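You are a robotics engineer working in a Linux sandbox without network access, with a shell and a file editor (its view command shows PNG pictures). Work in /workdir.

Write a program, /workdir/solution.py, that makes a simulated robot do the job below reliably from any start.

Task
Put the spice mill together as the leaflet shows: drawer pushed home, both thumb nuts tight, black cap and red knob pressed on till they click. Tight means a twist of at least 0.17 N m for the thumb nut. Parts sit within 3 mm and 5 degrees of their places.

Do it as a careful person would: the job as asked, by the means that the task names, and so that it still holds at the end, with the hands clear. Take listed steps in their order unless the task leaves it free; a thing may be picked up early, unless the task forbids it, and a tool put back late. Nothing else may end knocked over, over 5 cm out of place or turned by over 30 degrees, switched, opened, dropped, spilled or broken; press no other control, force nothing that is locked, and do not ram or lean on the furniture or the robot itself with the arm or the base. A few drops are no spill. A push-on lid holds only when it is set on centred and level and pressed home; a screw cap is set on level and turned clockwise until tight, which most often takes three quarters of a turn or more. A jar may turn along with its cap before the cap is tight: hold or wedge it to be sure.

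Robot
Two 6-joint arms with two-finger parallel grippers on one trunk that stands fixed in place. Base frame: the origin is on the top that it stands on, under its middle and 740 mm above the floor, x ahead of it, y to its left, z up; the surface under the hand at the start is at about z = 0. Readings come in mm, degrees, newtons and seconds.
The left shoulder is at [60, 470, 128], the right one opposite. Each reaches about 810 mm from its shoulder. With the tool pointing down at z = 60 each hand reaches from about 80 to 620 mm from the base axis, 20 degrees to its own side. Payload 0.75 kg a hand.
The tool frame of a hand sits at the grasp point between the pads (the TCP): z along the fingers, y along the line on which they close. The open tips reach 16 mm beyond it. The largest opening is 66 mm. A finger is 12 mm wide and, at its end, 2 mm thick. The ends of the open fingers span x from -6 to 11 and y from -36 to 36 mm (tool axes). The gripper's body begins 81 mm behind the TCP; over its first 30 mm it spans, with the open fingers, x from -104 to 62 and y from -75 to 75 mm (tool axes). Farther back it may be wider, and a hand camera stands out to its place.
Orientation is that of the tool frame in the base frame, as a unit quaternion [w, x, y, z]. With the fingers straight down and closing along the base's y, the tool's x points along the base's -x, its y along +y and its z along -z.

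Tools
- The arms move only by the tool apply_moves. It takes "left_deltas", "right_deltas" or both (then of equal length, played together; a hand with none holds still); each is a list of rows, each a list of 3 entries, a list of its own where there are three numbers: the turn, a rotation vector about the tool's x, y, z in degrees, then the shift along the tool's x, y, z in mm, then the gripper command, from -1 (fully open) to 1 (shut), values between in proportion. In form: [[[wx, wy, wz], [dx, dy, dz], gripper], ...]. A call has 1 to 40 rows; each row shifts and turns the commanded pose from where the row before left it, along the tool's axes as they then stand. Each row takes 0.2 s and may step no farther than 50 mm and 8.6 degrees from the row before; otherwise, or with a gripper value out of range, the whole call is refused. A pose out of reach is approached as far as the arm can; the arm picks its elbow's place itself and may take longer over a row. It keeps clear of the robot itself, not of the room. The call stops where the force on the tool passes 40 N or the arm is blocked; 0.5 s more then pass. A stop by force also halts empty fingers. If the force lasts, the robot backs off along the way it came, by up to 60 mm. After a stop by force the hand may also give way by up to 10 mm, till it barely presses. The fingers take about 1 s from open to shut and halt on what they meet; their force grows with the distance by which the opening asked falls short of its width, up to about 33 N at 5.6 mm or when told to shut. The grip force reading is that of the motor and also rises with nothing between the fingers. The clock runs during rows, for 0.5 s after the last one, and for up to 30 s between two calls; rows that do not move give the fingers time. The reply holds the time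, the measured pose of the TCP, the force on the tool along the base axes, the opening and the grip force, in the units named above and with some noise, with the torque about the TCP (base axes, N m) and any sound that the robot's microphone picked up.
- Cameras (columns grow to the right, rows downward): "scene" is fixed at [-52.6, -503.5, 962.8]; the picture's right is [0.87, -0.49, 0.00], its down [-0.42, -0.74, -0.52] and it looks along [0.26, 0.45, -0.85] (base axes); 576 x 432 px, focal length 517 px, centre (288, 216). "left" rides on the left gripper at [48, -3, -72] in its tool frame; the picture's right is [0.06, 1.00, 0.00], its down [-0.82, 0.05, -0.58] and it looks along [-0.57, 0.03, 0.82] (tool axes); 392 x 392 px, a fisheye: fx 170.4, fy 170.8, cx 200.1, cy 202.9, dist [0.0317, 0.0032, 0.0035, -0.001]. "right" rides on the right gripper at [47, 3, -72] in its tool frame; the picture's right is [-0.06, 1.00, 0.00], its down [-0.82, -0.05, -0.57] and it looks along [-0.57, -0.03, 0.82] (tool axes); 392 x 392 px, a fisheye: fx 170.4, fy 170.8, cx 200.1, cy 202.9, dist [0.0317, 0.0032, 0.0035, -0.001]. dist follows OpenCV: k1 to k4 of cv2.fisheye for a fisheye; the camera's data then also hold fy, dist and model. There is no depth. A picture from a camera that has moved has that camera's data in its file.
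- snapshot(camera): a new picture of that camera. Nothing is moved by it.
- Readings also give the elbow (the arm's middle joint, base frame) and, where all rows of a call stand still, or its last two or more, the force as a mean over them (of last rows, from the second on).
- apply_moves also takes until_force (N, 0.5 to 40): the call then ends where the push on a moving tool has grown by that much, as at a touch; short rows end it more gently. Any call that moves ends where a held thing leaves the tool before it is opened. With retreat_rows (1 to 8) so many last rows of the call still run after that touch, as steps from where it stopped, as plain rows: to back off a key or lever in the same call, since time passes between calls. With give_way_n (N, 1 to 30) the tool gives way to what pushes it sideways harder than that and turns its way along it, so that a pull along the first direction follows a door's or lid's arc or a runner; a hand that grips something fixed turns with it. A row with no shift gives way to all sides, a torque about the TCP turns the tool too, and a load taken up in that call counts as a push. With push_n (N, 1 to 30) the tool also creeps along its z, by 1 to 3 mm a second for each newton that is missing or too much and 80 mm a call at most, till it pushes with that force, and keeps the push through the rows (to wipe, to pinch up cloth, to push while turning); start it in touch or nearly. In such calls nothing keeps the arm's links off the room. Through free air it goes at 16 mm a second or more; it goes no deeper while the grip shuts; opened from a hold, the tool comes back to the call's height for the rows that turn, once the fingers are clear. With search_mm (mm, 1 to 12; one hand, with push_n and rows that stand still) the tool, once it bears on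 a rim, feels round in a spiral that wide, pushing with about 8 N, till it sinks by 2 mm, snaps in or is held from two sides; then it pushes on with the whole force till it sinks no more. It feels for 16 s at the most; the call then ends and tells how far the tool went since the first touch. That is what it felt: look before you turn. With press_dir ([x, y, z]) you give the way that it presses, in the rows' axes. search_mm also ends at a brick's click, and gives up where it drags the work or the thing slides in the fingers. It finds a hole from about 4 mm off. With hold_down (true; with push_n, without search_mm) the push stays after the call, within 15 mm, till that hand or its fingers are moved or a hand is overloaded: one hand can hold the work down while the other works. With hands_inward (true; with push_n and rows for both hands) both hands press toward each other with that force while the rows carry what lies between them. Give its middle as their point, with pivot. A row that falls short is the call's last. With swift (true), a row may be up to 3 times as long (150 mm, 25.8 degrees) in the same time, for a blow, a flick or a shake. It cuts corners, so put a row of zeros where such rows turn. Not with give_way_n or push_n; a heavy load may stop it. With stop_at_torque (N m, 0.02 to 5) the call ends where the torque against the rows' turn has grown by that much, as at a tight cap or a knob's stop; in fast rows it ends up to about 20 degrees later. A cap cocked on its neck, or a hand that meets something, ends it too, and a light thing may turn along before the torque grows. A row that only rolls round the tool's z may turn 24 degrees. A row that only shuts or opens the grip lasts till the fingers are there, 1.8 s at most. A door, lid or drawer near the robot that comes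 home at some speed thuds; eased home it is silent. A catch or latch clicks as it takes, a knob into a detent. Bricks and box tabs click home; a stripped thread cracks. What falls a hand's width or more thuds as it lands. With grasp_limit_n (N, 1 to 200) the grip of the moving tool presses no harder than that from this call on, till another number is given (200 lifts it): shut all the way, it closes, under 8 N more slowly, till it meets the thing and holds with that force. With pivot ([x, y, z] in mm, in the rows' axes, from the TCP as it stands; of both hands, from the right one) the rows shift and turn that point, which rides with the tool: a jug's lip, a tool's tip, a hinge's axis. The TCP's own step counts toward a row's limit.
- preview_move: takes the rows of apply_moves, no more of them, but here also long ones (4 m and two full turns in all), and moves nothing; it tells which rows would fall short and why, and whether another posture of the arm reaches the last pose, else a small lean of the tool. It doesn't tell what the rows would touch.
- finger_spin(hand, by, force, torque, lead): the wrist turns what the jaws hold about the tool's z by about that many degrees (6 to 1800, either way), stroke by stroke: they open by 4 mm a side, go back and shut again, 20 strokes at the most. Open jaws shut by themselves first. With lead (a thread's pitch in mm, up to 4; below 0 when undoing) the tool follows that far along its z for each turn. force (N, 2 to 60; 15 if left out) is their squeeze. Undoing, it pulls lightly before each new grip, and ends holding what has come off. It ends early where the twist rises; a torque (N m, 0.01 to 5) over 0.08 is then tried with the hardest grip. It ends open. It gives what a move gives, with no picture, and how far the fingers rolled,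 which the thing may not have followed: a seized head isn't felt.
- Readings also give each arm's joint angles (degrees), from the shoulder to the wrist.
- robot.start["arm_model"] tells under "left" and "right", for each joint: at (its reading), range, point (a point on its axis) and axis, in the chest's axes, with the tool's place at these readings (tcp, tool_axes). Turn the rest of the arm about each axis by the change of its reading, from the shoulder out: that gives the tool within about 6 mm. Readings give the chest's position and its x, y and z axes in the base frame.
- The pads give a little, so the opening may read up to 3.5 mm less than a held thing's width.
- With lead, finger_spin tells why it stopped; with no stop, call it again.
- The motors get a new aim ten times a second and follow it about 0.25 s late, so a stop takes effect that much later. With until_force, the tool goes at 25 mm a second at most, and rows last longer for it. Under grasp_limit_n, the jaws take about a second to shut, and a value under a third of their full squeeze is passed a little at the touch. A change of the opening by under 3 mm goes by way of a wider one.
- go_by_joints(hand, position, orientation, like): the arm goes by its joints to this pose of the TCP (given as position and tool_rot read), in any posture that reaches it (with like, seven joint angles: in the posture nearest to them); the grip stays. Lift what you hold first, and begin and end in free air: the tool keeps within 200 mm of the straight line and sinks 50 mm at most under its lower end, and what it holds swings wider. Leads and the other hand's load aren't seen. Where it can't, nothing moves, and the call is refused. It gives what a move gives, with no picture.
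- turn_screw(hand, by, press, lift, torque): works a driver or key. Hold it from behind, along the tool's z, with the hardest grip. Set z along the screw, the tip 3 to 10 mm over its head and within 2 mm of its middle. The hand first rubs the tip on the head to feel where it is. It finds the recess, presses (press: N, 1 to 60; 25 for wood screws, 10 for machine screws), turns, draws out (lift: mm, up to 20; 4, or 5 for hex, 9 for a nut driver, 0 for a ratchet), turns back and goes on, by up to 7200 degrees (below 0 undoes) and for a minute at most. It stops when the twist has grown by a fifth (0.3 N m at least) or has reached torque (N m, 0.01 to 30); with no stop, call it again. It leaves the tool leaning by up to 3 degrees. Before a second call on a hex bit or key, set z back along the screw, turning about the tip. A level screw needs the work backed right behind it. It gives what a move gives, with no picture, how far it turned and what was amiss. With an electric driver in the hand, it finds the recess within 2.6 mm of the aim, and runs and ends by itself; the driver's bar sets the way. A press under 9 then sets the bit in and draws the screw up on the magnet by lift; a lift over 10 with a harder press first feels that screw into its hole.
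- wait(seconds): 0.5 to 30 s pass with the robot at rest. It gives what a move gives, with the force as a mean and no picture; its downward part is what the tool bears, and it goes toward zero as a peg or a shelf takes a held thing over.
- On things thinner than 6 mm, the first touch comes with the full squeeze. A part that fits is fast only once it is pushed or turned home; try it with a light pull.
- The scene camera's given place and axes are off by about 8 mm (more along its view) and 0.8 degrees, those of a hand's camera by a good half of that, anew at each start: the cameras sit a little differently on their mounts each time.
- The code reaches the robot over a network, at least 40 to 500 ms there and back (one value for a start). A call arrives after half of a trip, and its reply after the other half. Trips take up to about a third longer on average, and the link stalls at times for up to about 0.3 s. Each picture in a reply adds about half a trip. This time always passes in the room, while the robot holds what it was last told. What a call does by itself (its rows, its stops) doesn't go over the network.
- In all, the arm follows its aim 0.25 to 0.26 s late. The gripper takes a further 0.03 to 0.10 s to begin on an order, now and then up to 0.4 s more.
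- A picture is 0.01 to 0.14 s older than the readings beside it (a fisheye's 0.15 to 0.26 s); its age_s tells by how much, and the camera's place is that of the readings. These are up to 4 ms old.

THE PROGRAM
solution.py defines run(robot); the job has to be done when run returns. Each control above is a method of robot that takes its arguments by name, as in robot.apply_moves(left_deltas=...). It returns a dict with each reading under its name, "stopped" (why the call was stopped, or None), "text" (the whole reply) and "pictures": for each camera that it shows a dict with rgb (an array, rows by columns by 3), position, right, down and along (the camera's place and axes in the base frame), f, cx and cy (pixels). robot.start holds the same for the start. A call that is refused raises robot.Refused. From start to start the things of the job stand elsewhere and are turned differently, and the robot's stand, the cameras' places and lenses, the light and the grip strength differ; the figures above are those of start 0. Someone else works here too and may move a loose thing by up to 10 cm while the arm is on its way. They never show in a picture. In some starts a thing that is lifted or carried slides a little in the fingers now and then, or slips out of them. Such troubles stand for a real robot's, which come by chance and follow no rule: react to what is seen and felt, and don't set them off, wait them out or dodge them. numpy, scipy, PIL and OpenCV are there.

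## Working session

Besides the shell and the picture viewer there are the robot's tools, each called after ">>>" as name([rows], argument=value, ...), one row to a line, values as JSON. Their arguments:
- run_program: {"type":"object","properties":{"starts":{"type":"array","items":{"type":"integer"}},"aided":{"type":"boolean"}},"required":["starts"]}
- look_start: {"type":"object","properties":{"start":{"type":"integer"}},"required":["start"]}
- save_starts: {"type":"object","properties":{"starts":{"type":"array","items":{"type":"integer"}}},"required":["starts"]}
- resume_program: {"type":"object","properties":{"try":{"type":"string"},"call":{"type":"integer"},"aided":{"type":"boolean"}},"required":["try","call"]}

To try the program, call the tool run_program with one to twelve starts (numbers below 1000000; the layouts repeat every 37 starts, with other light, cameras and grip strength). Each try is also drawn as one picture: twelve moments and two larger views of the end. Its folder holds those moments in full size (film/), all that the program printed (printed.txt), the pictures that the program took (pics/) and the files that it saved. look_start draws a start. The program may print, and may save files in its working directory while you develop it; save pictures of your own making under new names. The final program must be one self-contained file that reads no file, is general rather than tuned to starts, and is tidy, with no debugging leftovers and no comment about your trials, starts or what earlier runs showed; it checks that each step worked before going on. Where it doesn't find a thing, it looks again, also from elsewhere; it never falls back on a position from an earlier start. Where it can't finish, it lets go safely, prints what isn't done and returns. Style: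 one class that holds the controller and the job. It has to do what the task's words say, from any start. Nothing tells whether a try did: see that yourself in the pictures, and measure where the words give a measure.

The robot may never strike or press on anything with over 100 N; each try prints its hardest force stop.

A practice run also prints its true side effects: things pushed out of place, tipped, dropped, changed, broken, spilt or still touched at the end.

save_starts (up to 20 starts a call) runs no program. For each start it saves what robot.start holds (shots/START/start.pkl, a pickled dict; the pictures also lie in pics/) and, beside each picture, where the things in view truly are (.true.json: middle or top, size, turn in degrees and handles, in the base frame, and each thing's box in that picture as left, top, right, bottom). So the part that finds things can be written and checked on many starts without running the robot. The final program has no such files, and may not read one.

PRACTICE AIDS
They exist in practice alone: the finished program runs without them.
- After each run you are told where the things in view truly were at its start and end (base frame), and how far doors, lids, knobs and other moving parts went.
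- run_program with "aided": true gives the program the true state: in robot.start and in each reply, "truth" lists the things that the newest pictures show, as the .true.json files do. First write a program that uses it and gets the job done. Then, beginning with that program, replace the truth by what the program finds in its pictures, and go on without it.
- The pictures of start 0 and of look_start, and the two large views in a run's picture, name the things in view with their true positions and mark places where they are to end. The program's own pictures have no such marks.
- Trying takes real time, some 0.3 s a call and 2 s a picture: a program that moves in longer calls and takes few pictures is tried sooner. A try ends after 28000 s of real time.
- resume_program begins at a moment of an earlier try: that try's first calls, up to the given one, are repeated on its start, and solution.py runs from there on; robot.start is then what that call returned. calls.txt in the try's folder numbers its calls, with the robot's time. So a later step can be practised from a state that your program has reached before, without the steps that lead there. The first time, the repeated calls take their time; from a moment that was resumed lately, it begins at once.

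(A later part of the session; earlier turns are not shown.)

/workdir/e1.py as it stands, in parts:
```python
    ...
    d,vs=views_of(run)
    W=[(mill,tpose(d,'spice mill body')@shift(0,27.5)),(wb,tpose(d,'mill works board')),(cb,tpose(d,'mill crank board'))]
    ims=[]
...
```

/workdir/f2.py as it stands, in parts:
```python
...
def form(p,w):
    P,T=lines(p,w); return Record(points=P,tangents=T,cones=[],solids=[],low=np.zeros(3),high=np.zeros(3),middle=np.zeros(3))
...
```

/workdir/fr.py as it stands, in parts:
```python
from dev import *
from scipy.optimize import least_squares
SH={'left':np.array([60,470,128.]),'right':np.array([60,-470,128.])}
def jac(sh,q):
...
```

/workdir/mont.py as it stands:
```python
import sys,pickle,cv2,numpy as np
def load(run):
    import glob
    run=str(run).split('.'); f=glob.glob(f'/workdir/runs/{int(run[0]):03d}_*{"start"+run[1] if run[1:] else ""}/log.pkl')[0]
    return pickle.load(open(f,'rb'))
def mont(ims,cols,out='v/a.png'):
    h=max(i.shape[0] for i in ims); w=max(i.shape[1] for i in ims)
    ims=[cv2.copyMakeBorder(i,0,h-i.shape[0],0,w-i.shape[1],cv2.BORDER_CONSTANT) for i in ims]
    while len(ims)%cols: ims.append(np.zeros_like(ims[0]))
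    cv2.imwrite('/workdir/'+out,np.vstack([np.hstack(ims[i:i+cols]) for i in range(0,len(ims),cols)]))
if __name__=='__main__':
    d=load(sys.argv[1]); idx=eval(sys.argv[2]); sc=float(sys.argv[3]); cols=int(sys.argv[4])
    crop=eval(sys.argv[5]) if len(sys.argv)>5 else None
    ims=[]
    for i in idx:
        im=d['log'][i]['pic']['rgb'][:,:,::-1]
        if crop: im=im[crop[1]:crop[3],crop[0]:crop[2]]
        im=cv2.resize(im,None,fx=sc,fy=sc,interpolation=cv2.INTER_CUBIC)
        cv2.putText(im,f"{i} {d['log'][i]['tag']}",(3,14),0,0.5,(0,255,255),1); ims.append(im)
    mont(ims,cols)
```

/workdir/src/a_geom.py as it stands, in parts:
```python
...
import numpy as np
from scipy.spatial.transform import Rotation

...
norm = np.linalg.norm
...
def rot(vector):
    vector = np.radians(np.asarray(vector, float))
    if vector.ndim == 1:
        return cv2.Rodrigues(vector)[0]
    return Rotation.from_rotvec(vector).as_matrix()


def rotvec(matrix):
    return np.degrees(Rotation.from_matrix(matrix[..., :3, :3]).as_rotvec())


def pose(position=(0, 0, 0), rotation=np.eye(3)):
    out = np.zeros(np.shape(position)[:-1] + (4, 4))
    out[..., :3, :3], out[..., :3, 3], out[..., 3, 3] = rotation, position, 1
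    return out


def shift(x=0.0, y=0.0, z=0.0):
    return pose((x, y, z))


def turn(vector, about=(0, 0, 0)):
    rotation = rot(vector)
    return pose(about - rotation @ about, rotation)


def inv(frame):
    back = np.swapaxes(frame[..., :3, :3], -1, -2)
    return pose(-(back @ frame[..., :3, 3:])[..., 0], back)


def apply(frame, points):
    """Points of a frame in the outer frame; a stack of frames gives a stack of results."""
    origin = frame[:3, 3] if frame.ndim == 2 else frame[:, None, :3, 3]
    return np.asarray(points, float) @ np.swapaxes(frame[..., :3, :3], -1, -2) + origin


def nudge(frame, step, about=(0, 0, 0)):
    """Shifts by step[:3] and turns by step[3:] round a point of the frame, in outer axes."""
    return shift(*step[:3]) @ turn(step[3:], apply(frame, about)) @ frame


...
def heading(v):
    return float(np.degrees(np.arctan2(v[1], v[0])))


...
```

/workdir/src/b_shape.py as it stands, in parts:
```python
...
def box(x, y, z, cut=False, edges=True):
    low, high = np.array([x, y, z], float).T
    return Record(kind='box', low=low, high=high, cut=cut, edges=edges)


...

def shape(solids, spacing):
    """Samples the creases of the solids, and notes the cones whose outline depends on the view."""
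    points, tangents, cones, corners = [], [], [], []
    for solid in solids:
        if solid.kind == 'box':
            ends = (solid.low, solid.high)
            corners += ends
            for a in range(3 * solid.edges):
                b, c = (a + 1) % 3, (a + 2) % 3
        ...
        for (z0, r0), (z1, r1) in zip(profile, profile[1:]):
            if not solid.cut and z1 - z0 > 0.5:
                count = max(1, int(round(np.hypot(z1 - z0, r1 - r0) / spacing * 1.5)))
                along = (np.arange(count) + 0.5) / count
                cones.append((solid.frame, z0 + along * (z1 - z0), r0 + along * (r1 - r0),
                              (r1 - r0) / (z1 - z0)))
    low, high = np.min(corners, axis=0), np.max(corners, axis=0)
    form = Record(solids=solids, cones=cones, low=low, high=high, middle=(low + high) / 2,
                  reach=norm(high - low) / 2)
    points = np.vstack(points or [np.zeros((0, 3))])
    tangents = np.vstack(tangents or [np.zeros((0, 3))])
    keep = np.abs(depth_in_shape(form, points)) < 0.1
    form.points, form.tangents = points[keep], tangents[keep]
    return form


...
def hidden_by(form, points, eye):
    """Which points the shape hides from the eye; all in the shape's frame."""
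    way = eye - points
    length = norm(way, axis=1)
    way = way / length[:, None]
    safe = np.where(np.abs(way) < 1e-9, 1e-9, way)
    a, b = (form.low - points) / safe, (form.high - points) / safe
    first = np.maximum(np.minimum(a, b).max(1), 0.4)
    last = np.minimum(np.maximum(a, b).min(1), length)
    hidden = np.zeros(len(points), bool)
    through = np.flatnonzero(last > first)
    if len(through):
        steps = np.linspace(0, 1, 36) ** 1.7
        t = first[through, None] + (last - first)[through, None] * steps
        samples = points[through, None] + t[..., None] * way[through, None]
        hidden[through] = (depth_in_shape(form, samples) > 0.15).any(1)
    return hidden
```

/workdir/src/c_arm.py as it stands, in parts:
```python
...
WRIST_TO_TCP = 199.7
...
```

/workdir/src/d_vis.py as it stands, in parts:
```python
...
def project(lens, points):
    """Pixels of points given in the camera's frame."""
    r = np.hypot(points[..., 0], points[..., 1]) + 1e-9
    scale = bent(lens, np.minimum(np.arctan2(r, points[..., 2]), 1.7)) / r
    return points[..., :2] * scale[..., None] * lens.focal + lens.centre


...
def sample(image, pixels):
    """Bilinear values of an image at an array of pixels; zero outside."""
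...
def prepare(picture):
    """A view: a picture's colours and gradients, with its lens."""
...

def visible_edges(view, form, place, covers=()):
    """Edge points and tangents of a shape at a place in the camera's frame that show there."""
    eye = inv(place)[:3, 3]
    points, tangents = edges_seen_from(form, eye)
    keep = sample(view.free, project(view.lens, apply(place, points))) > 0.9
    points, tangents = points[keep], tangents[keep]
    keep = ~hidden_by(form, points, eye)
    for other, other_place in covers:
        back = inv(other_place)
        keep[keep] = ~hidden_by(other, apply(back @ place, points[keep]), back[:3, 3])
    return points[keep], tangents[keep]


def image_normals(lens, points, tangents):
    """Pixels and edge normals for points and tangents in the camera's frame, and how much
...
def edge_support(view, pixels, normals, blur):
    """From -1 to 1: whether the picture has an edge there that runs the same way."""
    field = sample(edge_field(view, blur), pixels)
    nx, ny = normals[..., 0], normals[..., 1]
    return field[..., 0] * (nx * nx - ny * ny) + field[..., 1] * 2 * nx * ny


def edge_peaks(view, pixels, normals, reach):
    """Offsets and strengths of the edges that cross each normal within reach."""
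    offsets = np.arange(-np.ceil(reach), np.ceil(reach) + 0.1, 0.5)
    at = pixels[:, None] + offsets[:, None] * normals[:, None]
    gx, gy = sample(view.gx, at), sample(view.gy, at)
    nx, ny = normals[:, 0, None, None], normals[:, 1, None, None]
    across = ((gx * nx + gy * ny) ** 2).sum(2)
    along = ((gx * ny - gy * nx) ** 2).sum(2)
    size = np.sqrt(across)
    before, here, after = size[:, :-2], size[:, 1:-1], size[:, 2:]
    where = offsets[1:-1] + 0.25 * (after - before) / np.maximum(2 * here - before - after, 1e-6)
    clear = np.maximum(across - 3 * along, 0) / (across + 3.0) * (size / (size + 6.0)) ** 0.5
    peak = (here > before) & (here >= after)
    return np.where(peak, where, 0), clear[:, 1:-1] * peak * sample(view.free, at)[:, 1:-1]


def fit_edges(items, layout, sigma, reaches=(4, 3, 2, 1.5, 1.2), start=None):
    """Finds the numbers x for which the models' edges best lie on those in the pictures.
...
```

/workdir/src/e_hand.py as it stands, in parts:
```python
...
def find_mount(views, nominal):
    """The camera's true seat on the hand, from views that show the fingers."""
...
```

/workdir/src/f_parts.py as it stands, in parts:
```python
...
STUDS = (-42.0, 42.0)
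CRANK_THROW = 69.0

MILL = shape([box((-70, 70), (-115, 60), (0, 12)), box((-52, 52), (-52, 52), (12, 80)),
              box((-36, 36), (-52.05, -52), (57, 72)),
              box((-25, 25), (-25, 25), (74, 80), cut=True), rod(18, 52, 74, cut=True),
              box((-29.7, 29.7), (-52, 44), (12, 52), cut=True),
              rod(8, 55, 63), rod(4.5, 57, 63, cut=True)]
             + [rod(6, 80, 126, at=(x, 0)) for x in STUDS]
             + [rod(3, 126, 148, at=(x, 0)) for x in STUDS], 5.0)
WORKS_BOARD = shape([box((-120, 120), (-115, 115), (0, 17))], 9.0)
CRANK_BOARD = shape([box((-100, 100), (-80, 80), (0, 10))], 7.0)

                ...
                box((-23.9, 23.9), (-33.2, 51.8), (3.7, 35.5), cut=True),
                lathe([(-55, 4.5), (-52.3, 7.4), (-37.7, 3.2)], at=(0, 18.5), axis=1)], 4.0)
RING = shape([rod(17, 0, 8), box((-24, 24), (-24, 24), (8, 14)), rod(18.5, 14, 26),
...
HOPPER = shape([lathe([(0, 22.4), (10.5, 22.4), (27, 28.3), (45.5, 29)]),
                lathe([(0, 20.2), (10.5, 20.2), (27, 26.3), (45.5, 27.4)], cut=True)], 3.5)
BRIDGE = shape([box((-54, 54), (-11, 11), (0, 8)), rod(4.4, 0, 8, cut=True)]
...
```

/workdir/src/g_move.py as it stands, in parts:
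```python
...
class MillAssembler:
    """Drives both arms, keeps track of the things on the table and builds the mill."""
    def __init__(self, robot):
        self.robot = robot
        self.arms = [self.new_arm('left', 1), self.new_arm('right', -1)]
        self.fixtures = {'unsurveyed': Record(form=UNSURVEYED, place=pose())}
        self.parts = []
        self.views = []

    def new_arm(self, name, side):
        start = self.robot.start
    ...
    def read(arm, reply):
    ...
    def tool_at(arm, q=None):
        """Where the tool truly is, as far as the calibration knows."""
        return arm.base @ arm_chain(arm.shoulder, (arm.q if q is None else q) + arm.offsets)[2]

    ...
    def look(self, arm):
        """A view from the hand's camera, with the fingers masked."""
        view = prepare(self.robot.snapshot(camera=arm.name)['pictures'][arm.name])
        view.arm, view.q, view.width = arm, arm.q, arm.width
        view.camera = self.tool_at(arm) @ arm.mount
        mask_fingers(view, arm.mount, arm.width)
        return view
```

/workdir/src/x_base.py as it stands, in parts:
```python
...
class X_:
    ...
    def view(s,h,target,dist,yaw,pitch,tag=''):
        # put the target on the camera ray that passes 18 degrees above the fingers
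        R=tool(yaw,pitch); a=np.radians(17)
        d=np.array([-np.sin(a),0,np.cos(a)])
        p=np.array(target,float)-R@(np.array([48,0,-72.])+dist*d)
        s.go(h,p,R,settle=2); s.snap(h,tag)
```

View /workdir/v/a.png

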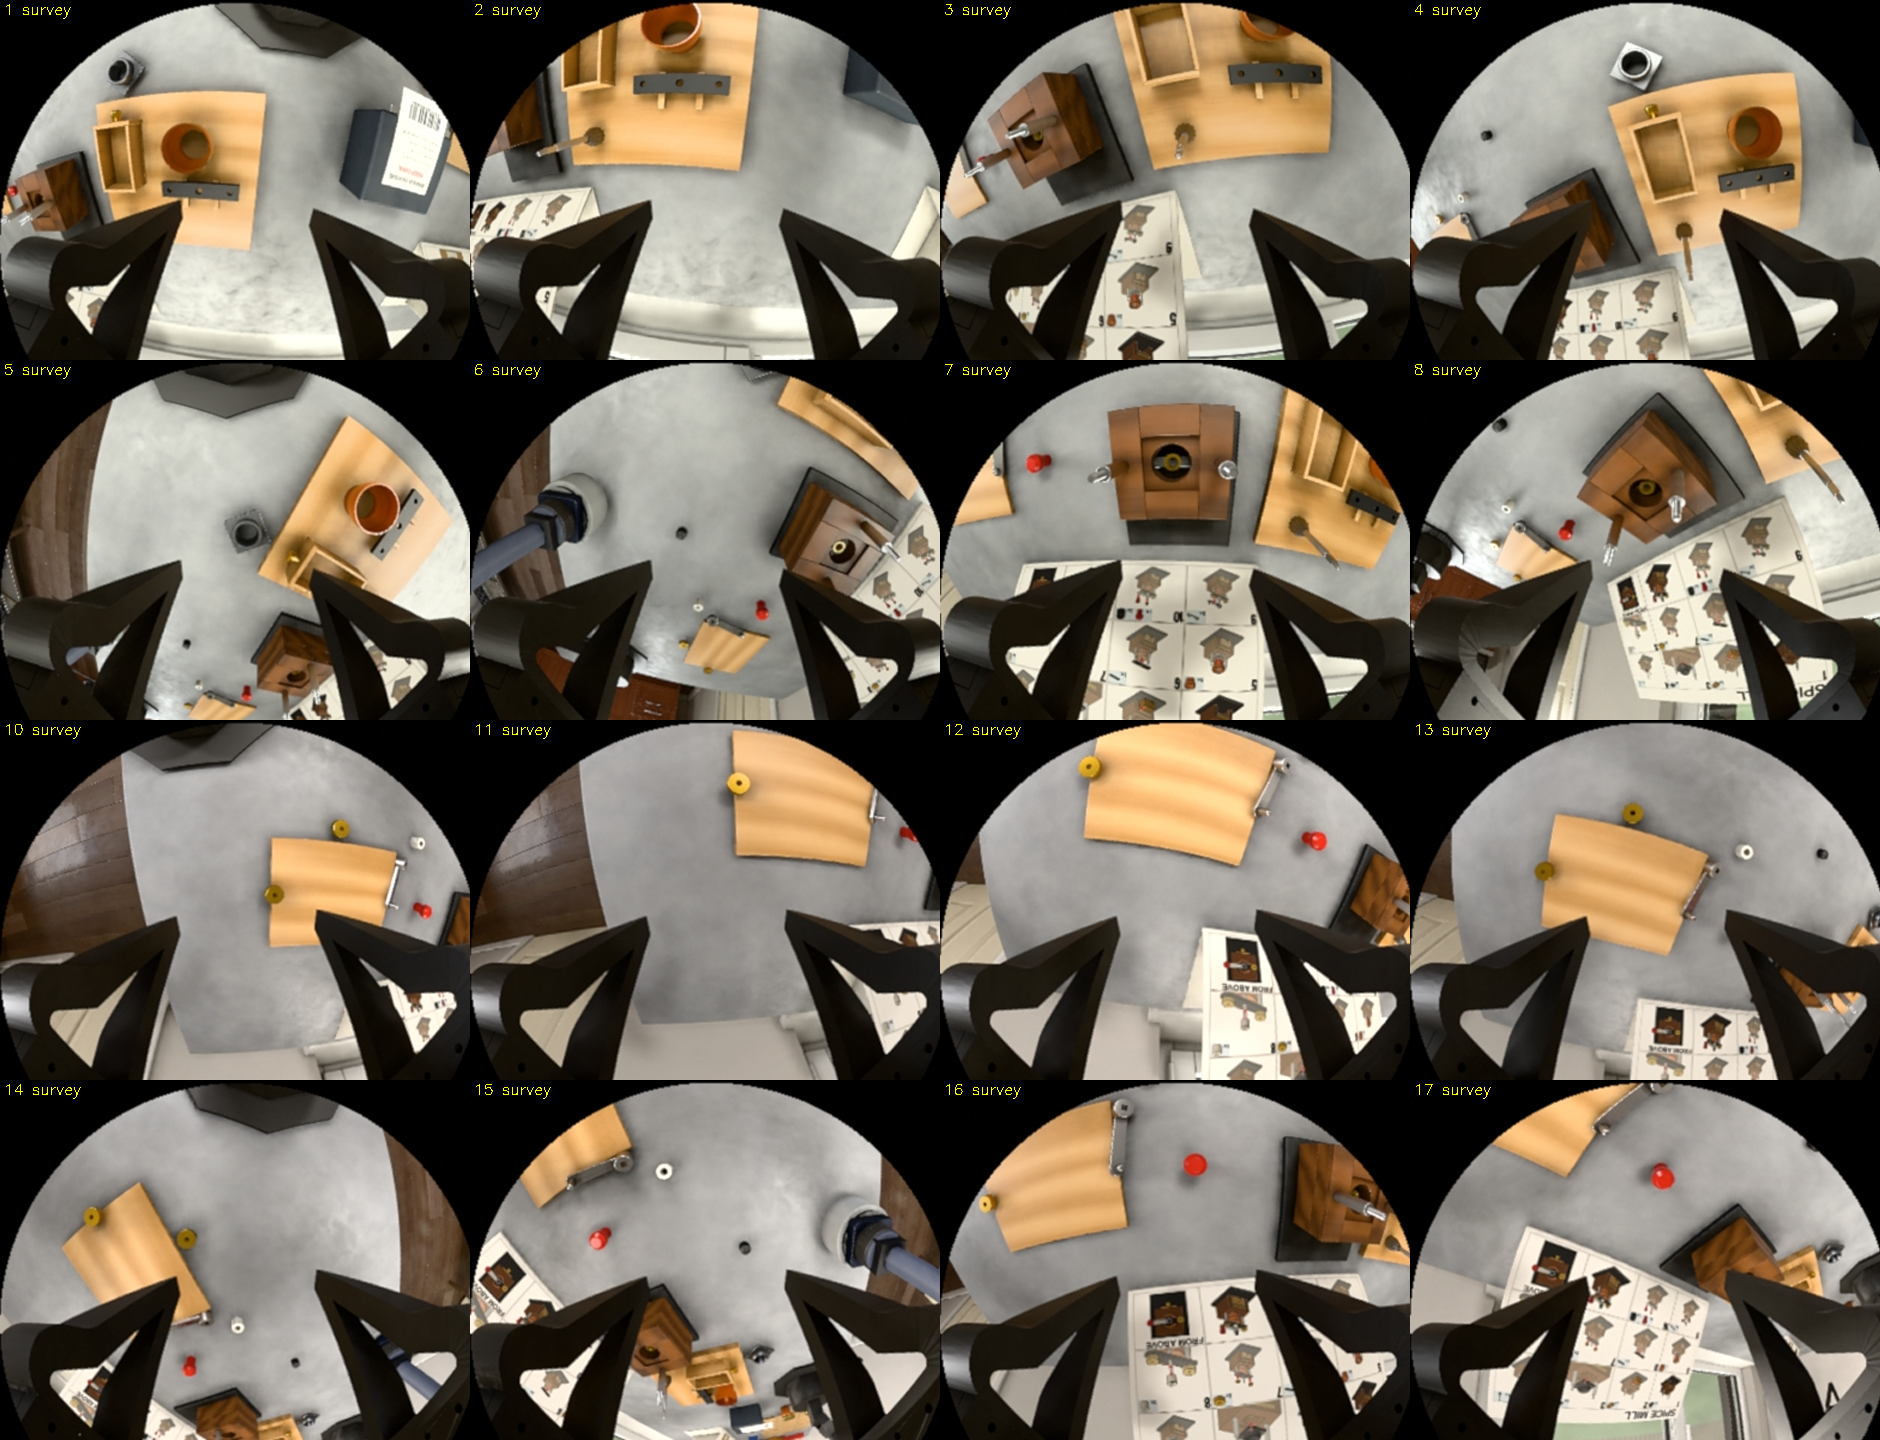

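```bash
cd /workdir; python3 - <<'E'
s=open('src/d_vis.py').read()
s=s.replace('''def edge_peaks(''','''def outline_scores(view, form, places, blur, covers=()):
    """For a stack of like places in the camera's frame: the edges' support, and their count."""
    points, tangents = visible_edges(view, form, places[0], covers, masked=False)
    some = slice(None, None, 1 + len(points) // 70)
    points, tangents = points[some], tangents[some] @ places[0][:3, :3].T
    _, normals, shown = image_normals(view.lens, apply(places[0], points), tangents)
    pixels = project(view.lens, apply(places, points).astype(np.float32))
    return (edge_support(view, pixels, normals, blur) @ shown, sample(view.free, pixels) @ shown)


def edge_peaks(''')
s=s.replace('''def visible_edges(view, form, place, covers=()):''','''def visible_edges(view, form, place, covers=(), masked=True):''')
s=s.replace('''    keep = sample(view.free, project(view.lens, apply(place, points))) > 0.9
    points, tangents = points[keep], tangents[keep]
''','''    if masked:
        keep = sample(view.free, project(view.lens, apply(place, points))) > 0.9
        points, tangents = points[keep], tangents[keep]
''')
open('src/d_vis.py','w').write(s)
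s=open('src/b_shape.py').read()
s=s.replace("def shape(solids, spacing):","def shape(solids, spacing=5.0, probes=30):")
s=s.replace("reach=norm(high - low) / 2)","reach=norm(high - low) / 2, probes=np.linspace(0, 1, probes) ** 1.4)")
s=s.replace('''        steps = np.linspace(0, 1, 36) ** 1.7
''','').replace("(last - first)[through, None] * steps","(last - first)[through, None] * form.probes")
open('src/b_shape.py','w').write(s)
s=open('src/f_parts.py').read()
s=s.replace("for x in STUDS], 5.0)","for x in STUDS], 5.0, 45)").replace("axis=1)], 4.0)","axis=1)], 4.0, 45)").replace("cut=True)], 3.5)","cut=True)], 3.5, 60)")
s=s.replace("(0, 17))], 9.0)","(0, 17))], 9.0, 8)").replace("(0, 10))], 7.0)","(0, 10))], 7.0, 8)\nLEAFLET = shape([box((-210, 210), (0, 1), (0, 297))], 12.0, 4)").replace(", 1.0)\n",")\n")
open('src/f_parts.py','w').write(s)
E
cat > off.py <<'E'
"""offline replay helpers"""
import glob,pickle,sys,time,json
from mont import mont,load
src=''.join(open(f).read() for f in sorted(glob.glob('/workdir/src/[a-w]_*.py')))
open('/tmp/_all.py','w').write(src); exec(compile(src,'/tmp/_all.py','exec'))
np.set_printoptions(precision=2,suppress=True,linewidth=200)
class Replay:
    def __init__(s,d): s.start=d['start']; s.d=d
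    def snapshot(s,camera): return {'pictures':{camera:s.l['pic']}}
def view_of(m,l):
    arm=m.arms[l['cam']=='right']; m.read(arm,l['read']); m.robot.l=l; v=m.look(arm); v.l=l; v.tag=l['tag']; return v
def offline(run):
    d=load(run); m=MillAssembler(Replay(d)); m.d=d
    for arm in m.arms:
        vs=[]
        for p,w in [(d['start']['pictures'][arm.name],d['start'][arm.name+'_width'])]+[(l['pic'],l['read'][arm.name+'_width']) for l in d['log'] if l['cam']==arm.name and l['tag']=='fing']:
            v=prepare(p); v.width=w; vs.append(v)
        arm.mount,sc=find_mount(vs,arm.mount)
    m.views=[view_of(m,l) for l in d['log'] if l['tag']=='survey']
    T={}
    for t in d['start']['truth']+[t for l in d['log'] if l['tag']=='survey' for t in l['truth'] or []]: T[t['name'],round(t['centre'][0]/30) if t['name']=='thumb nut' else 0,round(t['centre'][1]/30) if t['name']=='thumb nut' else 0]=t
    m.truth=list(T.values()); return m
def true_place(m,name):
    t=[t for t in m.truth if t['name']==name][0]; P=pose([*t['centre'][:2],0],rot(Z*t['yaw']))
    return P@shift(0,27.5) if 'body' in name else P
def draw(view,shapes,sc=4,crop=None,pad=8,size=None):
    pts=[project(view.lens,apply(pl,visible_edges(view,f,pl,[(a,b) for a,b in shapes if b is not pl])[0])) for f,pl in shapes]
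    if crop is None:
        a=np.vstack(pts) if sum(map(len,pts)) else np.array([[0,0],[391,391.]]); lo=np.maximum(a.min(0)-pad,0).astype(int); hi=np.minimum(a.max(0)+pad,view.rgb.shape[1::-1]).astype(int); crop=(*lo,*hi)
    if size: sc=size/max(crop[2]-crop[0],crop[3]-crop[1])
    im=(view.rgb[crop[1]:crop[3],crop[0]:crop[2],::-1]**.8*255).astype(np.uint8); im=cv2.resize(im,None,fx=sc,fy=sc,interpolation=cv2.INTER_CUBIC)
    for k,p in enumerate(pts):
        for u in (p-crop[:2]+0.5)*sc-0.5: cv2.circle(im,(int(u[0]*16),int(u[1]*16)),12,[(0,255,0),(255,255,0),(255,0,255),(0,255,255)][k%4],-1,cv2.LINE_AA,4)
    return im
STARTS=(2,5,9,10,13,15,19,23,25,26,27,32)
E
cat > c1.py <<'E'
from off import *
# bird's-eye colour maps, uncalibrated
ims=[]
for s in STARTS:
    m=offline(f'9.{s}')
    g=np.stack(np.meshgrid(np.arange(640,20,-2.),np.arange(580,-500,-2.),[12.],indexing='ij'),-1)[:,:,0]
    num=0;den=1e-9
    for v in m.views:
        P=apply(inv(v.camera),g); px=project(v.lens,P); w=sample(v.free,px)*(250/norm(P,axis=-1))**14
        num=num+sample(v.rgb,px)*w[...,None]; den=den+w
    ims.append((num/den[...,None]*255).astype(np.uint8)[...,::-1].copy())
mont(ims,3)
E
time python3 c1.py
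```

```text
real	0m19.107s
user	0m18.399s
sys	0m1.541s
```

View /workdir/v/a.png

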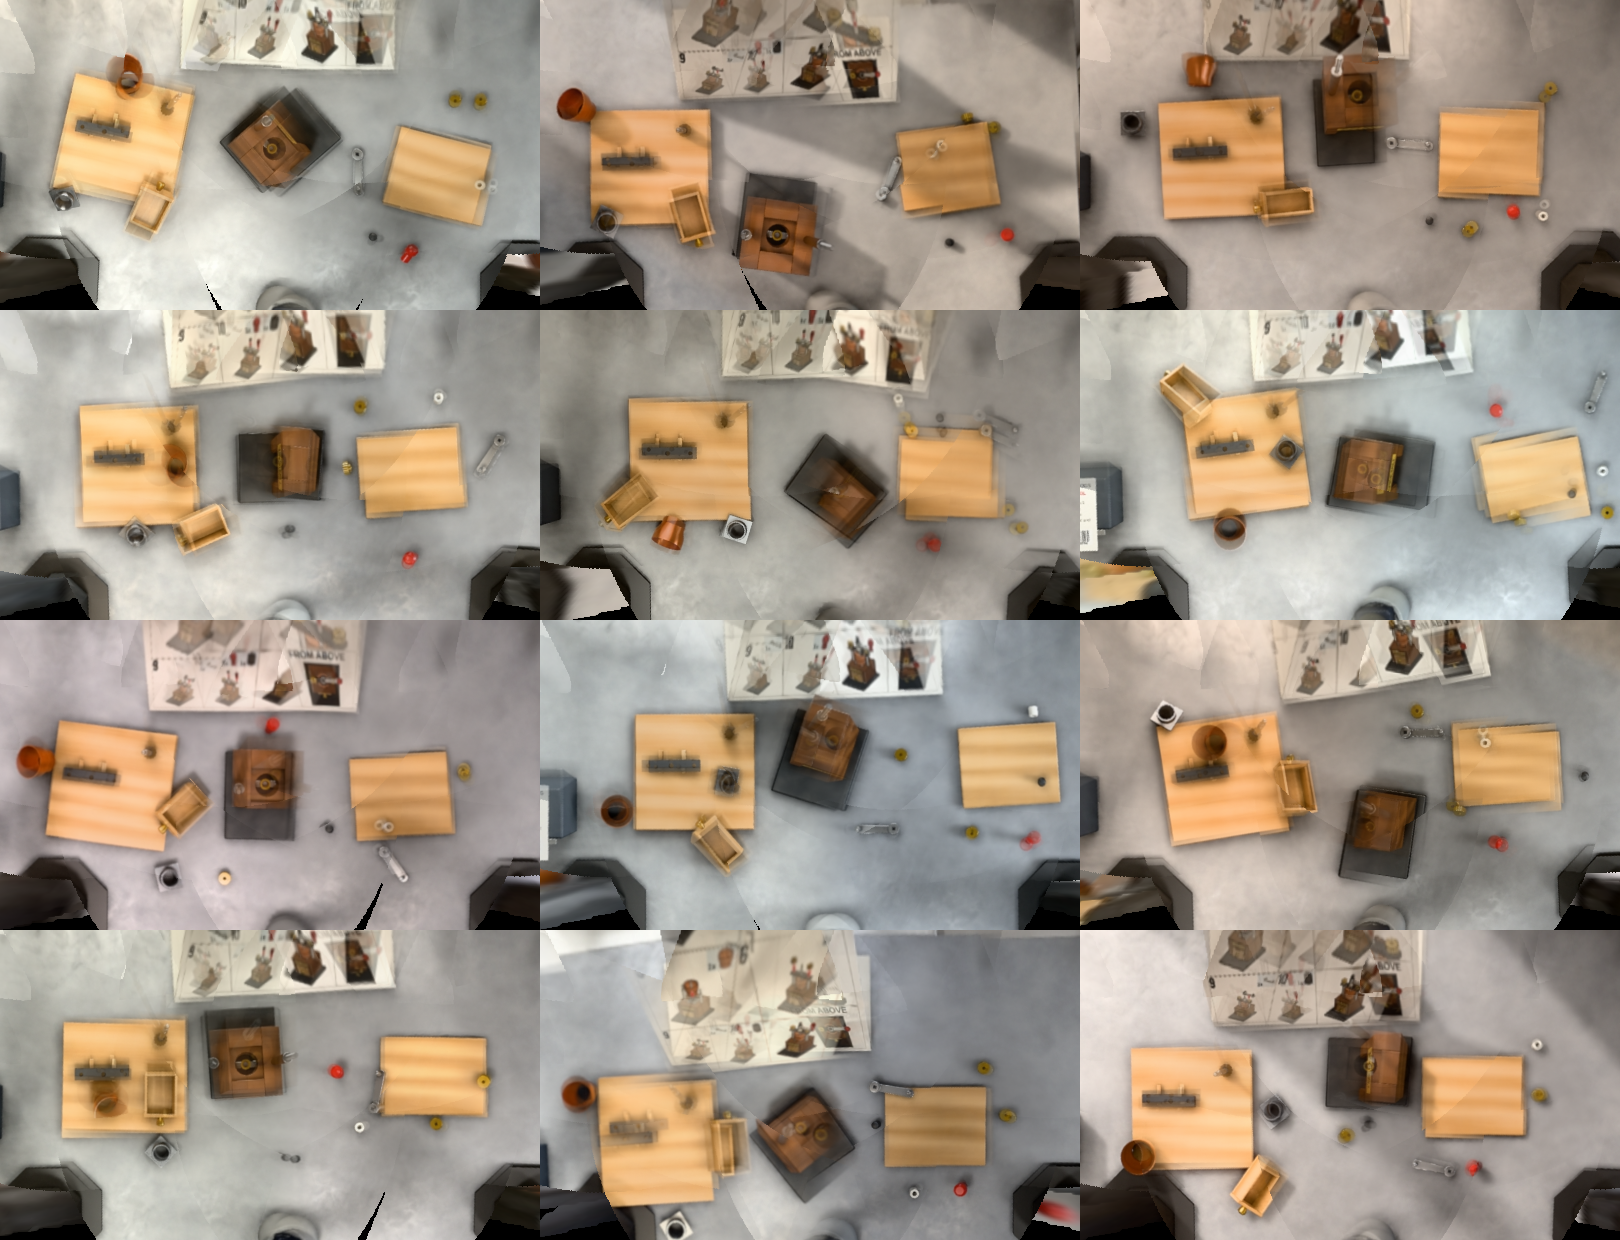

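```bash
cd /workdir; cat > src/h_survey.py <<'E'

    # ------------------------------------------------------------ surveying the table

    def tones(self, views, points, sharpness=10):
        """Lightness, redness and yellowness at points of the table, against its own grey."""
        total, weights = 0.0, 1e-9
        for view in views:
            inside = apply(inv(view.camera), points).astype(np.float32)
            pixels = project(view.lens, inside)
            weight = sample(view.free, pixels) * (200 / norm(inside, axis=-1)) ** sharpness
            total = total + sample(view.rgb, pixels) / view.arm.grey * weight[..., None]
            weights = weights + weight
        r, g, b = np.moveaxis(total / weights[..., None], -1, 0) + 0.03
        tone = np.stack([(r + g + b) / 3, (r - g) / (r + g), (g - b) / (g + b)], -1)
        return np.where(weights[..., None] > 1e-6, tone, (1, 0, 0))

    @staticmethod
    def table_grey(views):
        colours = []
        for view in views:
            inside = apply(inv(view.camera), GROUND[::3, ::3].reshape(-1, 3))
            pixels = project(view.lens, inside)
            near = (sample(view.free, pixels) > 0.9) & (norm(inside, axis=1) < 380)
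            colours.append(sample(view.rgb, pixels[near]))
        colours = np.vstack(colours)
        plain = np.ptp(colours, axis=1) < 0.3 * colours.max(1) - 0.02
        return np.median(colours[plain], axis=0)

    @staticmethod
    def best_rectangle(mask, form, yaws):
        """Where the shape's footprint best covers a mask of the ground grid."""
        span = np.arange(-60, 61) * GROUND_STEP
        window = np.stack(np.meshgrid(span, span, [form.middle[2]], indexing='ij'), -1)[:, :, 0]
        found = []
        for yaw in yaws:
            gap = np.maximum(*np.moveaxis(np.abs(window @ rot(Z * yaw))[..., :2]
                                          - (form.high - form.low)[:2] / 2, -1, 0))
            kernel = (gap < 0) / (gap < 0).sum() - ((gap > 0) & (gap < 25)) / (gap < 25).sum() * 2
            score = cv2.filter2D(mask.astype(np.float32), -1, kernel, borderType=cv2.BORDER_CONSTANT)
            at = np.unravel_index(score.argmax(), score.shape)
            found.append((score[at], pose(GROUND[at], rot(Z * yaw)) @ shift(*-form.middle[:2])))
        return max(found, key=lambda entry: entry[0])

    def covers(self, camera, but=()):
        """The tall things that may hide others, in a camera's frame."""
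        things = [self.fixtures.get('mill')] + [part for part in self.parts if part.seated]
        return [(thing.form, inv(camera) @ thing.place) for thing in things
                if thing is not None and not any(thing is other for other in but)]

    def support(self, views, form, places, blur, covered=False):
        """How well the pictures' edges bear out each of a stack of like places."""
        total, count = 0.0, 12.0
        for view in views:
            covers = self.covers(view.camera) if covered else ()
            score, seen = outline_scores(view, form, inv(view.camera) @ places, blur, covers)
            total, count = total + score, count + 0.5 * (seen + seen.max())
        return total / count

    def home_in(self, views, form, place, spread, blur, tries=500):
        """Random search round a place, narrowing; spread is for shifts and turns."""
        for scale in (1.0, 0.55, 0.3):
            steps = self.random.normal(size=(tries, 6)) * spread * scale
            steps[0] = 0
            middle, turns = apply(place, form.middle), rot(steps[:, 3:])
            places = pose(middle + steps[:, :3] - turns @ middle, turns) @ place
            scores = self.support(views, form, places, round(max(0.7, blur * scale), 1))
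            place = places[scores.argmax()]
        return place, scores.max()

    @staticmethod
    def nearest_views(views, point, count):
        """The views that show a point best."""
        def worth(view):
            inside = apply(inv(view.camera), point + 25 * np.vstack([np.eye(3), -np.eye(3)]))
            return np.mean(sample(view.free, project(view.lens, inside)) / norm(inside, axis=1))
        return [view for view in sorted(views, key=worth, reverse=True)[:count] if worth(view) > 0]

    def sight(self, view, thing, slack):
        """Measures where a fixture lies in one view, for the calibration."""
        view.sightings.pop(thing.name, None)
        place, form = thing.place, thing.form
        if len(visible_edges(view, form, inv(view.camera) @ place)[0]) < 50:
            return
        if slack > 3:
            place, _ = self.home_in([view], form, place, slack * np.array([1, 1, .6, .12, .12, .2]),
                                    1.5 + slack / 6, 900)
        place = inv(view.camera) @ place
        found = fit_edges([(view, form, self.covers(view.camera, [thing]))],
                          lambda x: [nudge(place, x, form.middle)], (8, 8, 8, 3, 3, 3))
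        if found.score > 0.22 and found.counts[0] >= 50:
            view.sightings[thing.name] = (nudge(place, found.x, form.middle), found.information)

    def calibrate(self):
        """Fits the arms' joint offsets and seats, and the fixtures' places, to all sightings."""
        names = list(self.fixtures)
        starts = [self.fixtures[name].place for name in names]
        seen = [(view, names.index(name), *sighting)
                for view in self.views for name, sighting in view.sightings.items()]
        middles = np.array([self.fixtures[names[k]].form.middle for _, k, _, _ in seen])[:, None]
        measured = np.array([place for _, _, place, _ in seen])
        weights = []
        for (view, _, _, information), middle in zip(seen, apply(measured, middles)[:, 0]):
            lever = middle - apply(inv(view.arm.mount), -WRIST_TO_TCP * Z)
            play = np.vstack([np.radians(np.cross(np.eye(3), lever)).T, np.eye(3)]) * 0.4
            spread = 2 * np.linalg.inv(information) + play @ play.T + np.diag([.3] * 3 + [.01] * 3)
            weights.append(np.linalg.cholesky(np.linalg.inv(spread)).T)
        sigma = np.r_[np.tile((1, 1, 1, 2.2, 2.2, 2.2, 3, 3, 2, 0.3, 0.3), 2),
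                      np.tile((200, 200, 50), len(names))]

        def misfit(x):
            for arm, values in zip(self.arms, x[:22].reshape(2, 11)):
                arm.offsets = values[:6]
                arm.base = shift(*values[6:9]) @ turn((*values[9:], 0), arm.shoulder)
            for name, start, (dx, dy, yaw) in zip(names, starts, x[22:].reshape(-1, 3)):
                self.fixtures[name].place = nudge(start, (dx, dy, 0, 0, 0, yaw))
            for arm in self.arms:
                views = [view for view in self.views if view.arm is arm]
                for view, tool in zip(views, self.tool_at(arm, np.array([v.q for v in views]))):
                    view.camera = tool @ arm.mount
            model = (inv(np.array([view.camera for view, *_ in seen]))
                     @ np.array([self.fixtures[names[k]].place for _, k, _, _ in seen]))
            errors = np.c_[(apply(model, middles) - apply(measured, middles))[:, 0],
                           rotvec(model @ inv(measured))]
            errors = (np.array(weights) @ errors[..., None])[..., 0]
            errors *= (1 + (errors ** 2).sum(1, keepdims=True) / 10) ** -0.4
            return np.r_[errors.ravel(), x / sigma]

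        guess = np.zeros(len(sigma))
        guess[:22] = np.concatenate([
            np.r_[arm.offsets, apply(arm.base, arm.shoulder) - arm.shoulder, rotvec(arm.base)[:2]]
            for arm in self.arms])
        errors = misfit(least_squares(misfit, guess, x_scale=sigma, max_nfev=25, ftol=1e-4).x)
        return np.sqrt((errors[:6 * len(seen)].reshape(-1, 6) ** 2).sum(1))

    def find_fixtures(self):
        """Finds the boards, the mill and the leaflet in the survey, and calibrates on them."""
        light, red, yellow = np.moveaxis(self.tones(self.views, GROUND + 12 * Z), -1, 0)
        wood = (yellow > 0.1) & (light > 0.7)
        self.fixtures = {}
        for name, form, side in (('works board', WORKS_BOARD, 1), ('crank board', CRANK_BOARD, -1)):
            _, place = self.best_rectangle(wood & (GROUND[..., 1] * side > 40), form,
                                           range(-135, -44, 3))
            self.add_fixture(name, form, place, 12)
        self.calibrate()
        dark = (light < 0.7) & (np.abs(GROUND[..., 1]) < 280)
        _, place = self.best_rectangle(dark, MILL, range(0, 180, 10))
        centre = apply(place, MILL.middle * (1, 1, 0))
        self.add_fixture('mill', MILL, self.scan(
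            MILL, [pose(centre, rot(Z * yaw)) @ shift(*-MILL.middle[:2]) for yaw in range(0, 360, 8)],
            28, 4), 8)
        self.calibrate()
        stances = [pose((x, y, 0), rot(Z * yaw) @ rot(-X * LEAFLET_LEAN))
                   for x in (400, 460, 520) for y in range(-90, 211, 60) for yaw in (-93, -90, -87, -84)]
        self.add_fixture('leaflet', LEAFLET, self.scan(LEAFLET, stances, 30, 4), 0)
        for view in self.views:
            for thing in self.fixtures.values():
                self.sight(view, thing, 4)
        return self.calibrate()

    def add_fixture(self, name, form, place, slack):
        self.fixtures[name] = thing = Record(name=name, form=form, place=place)
        for view in self.nearest_views(self.views, apply(place, form.middle), 7 * (slack > 0)):
            self.sight(view, thing, slack)

    def scan(self, form, places, reach, step):
        """The best of these places, each slid about on the table."""
        span = np.arange(-reach, reach + 1, step)
        slides = pose(np.stack(np.meshgrid(span, span, [0]), -1).reshape(-1, 3))
        slides = slides[np.argsort(norm(slides[:, :3, 3], axis=1))]
        views = self.nearest_views(self.views, np.mean([apply(p, form.middle * (1, 1, 0))
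                                                        for p in places], axis=0), 5)
        found = []
        for place in places:
            scores = self.support(views, form, slides @ place, 2.0)
            found.append((scores.max(), slides[scores.argmax()] @ place))
        found = [self.home_in(views, form, place, np.array([3, 3, 0, 0, 0, 3]), 2.0, 200)[::-1]
                 for _, place in sorted(found, key=lambda entry: -entry[0])[:5]]
        return max(found, key=lambda entry: entry[0])[1]
E
python3 - <<'E'
s=open('/workdir/src/g_move.py').read()
s=s.replace("PARK = ","""GROUND_STEP = 3.0
GROUND = np.stack(np.meshgrid(np.arange(40, 620, GROUND_STEP), np.arange(-560, 620, GROUND_STEP),
                              [0.0], indexing='ij'), -1)[:, :, 0]
PARK = """)
s=s.replace("        self.views = []\n","        self.views = []\n        self.random = np.random.default_rng(0)\n")
s=s.replace("view.arm, view.q, view.width = arm, arm.q, arm.width","view.arm, view.q, view.width, view.sightings = arm, arm.q, arm.width, {}")
open('/workdir/src/g_move.py','w').write(s)
s=open('/workdir/src/f_parts.py').read()
s=s.replace("CRANK_THROW = 69.0\n","CRANK_THROW = 69.0\nLEAFLET_LEAN = 27.0\n")
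open('/workdir/src/f_parts.py','w').write(s)
s=open('/workdir/src/a_geom.py').read()
s=s.replace("from scipy.spatial","from scipy.optimize import least_squares\nfrom scipy.spatial")
open('/workdir/src/a_geom.py','w').write(s)
E
cat > c2.py <<'E'
from off import *
NAMES={'mill':'spice mill body','works board':'mill works board','crank board':'mill crank board','leaflet':'spice mill leaflet'}
for s in (map(int,sys.argv[1:]) if sys.argv[1:] else STARTS):
    m=offline(f'9.{s}'); t=time.time()
    for arm in m.arms: arm.grey=m.table_grey([v for v in m.views if v.arm is arm])
    e=m.find_fixtures(); o=''
    for n,f in m.fixtures.items():
        D=inv(true_place(m,NAMES[n]))@f.place; o+=f' {n[:5]} {D[:2,3].round(0)} {heading(D[:3,0]):.1f} n{sum(n in v.sightings for v in m.views)}'
    print(s,'%.0fs'%(time.time()-t),'res',np.percentile(e,[50,90]),o); print('   ',m.arms[0].offsets,m.arms[1].offsets)
    pickle.dump(([(a.offsets,a.base,a.grey,a.mount) for a in m.arms],{n:f.place for n,f in m.fixtures.items()}),open(f'/tmp/cal{s}.pkl','wb'))
mont([draw(v,[(f.form,inv(v.camera)@f.place) for f in m.fixtures.values()],sc=1.5,crop=(0,0,392,300)) for v in m.views[1:16:2]+m.views[6:7]],3)
E
export OMP_NUM_THREADS=1 OPENBLAS_NUM_THREADS=1; python3 c2.py 13 27
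```

```text
13 6s res [2.2  3.23]  works [-3. -2.] 0.2 n9 crank [ 2. -0.] -0.4 n9 mill [1. 1.] -0.5 n14 leafl [  1. -96.] -0.2 n7
    [-0.39  0.29 -0.56  1.55  0.93  0.5 ] [ 1.94  0.86 -1.34 -4.72  0.08 -2.76]
27 6s res [1.85 3.3 ]  works [-2.  2.] -0.1 n8 crank [1. 0.] -0.3 n10 mill [-0.  2.] -0.2 n13 leafl [  1. -93.] -0.3 n8
    [-1.91  0.7  -0.6   5.36 -0.51  1.8 ] [-0.85 -0.01 -0.42  1.78  1.22 -0.69]
```

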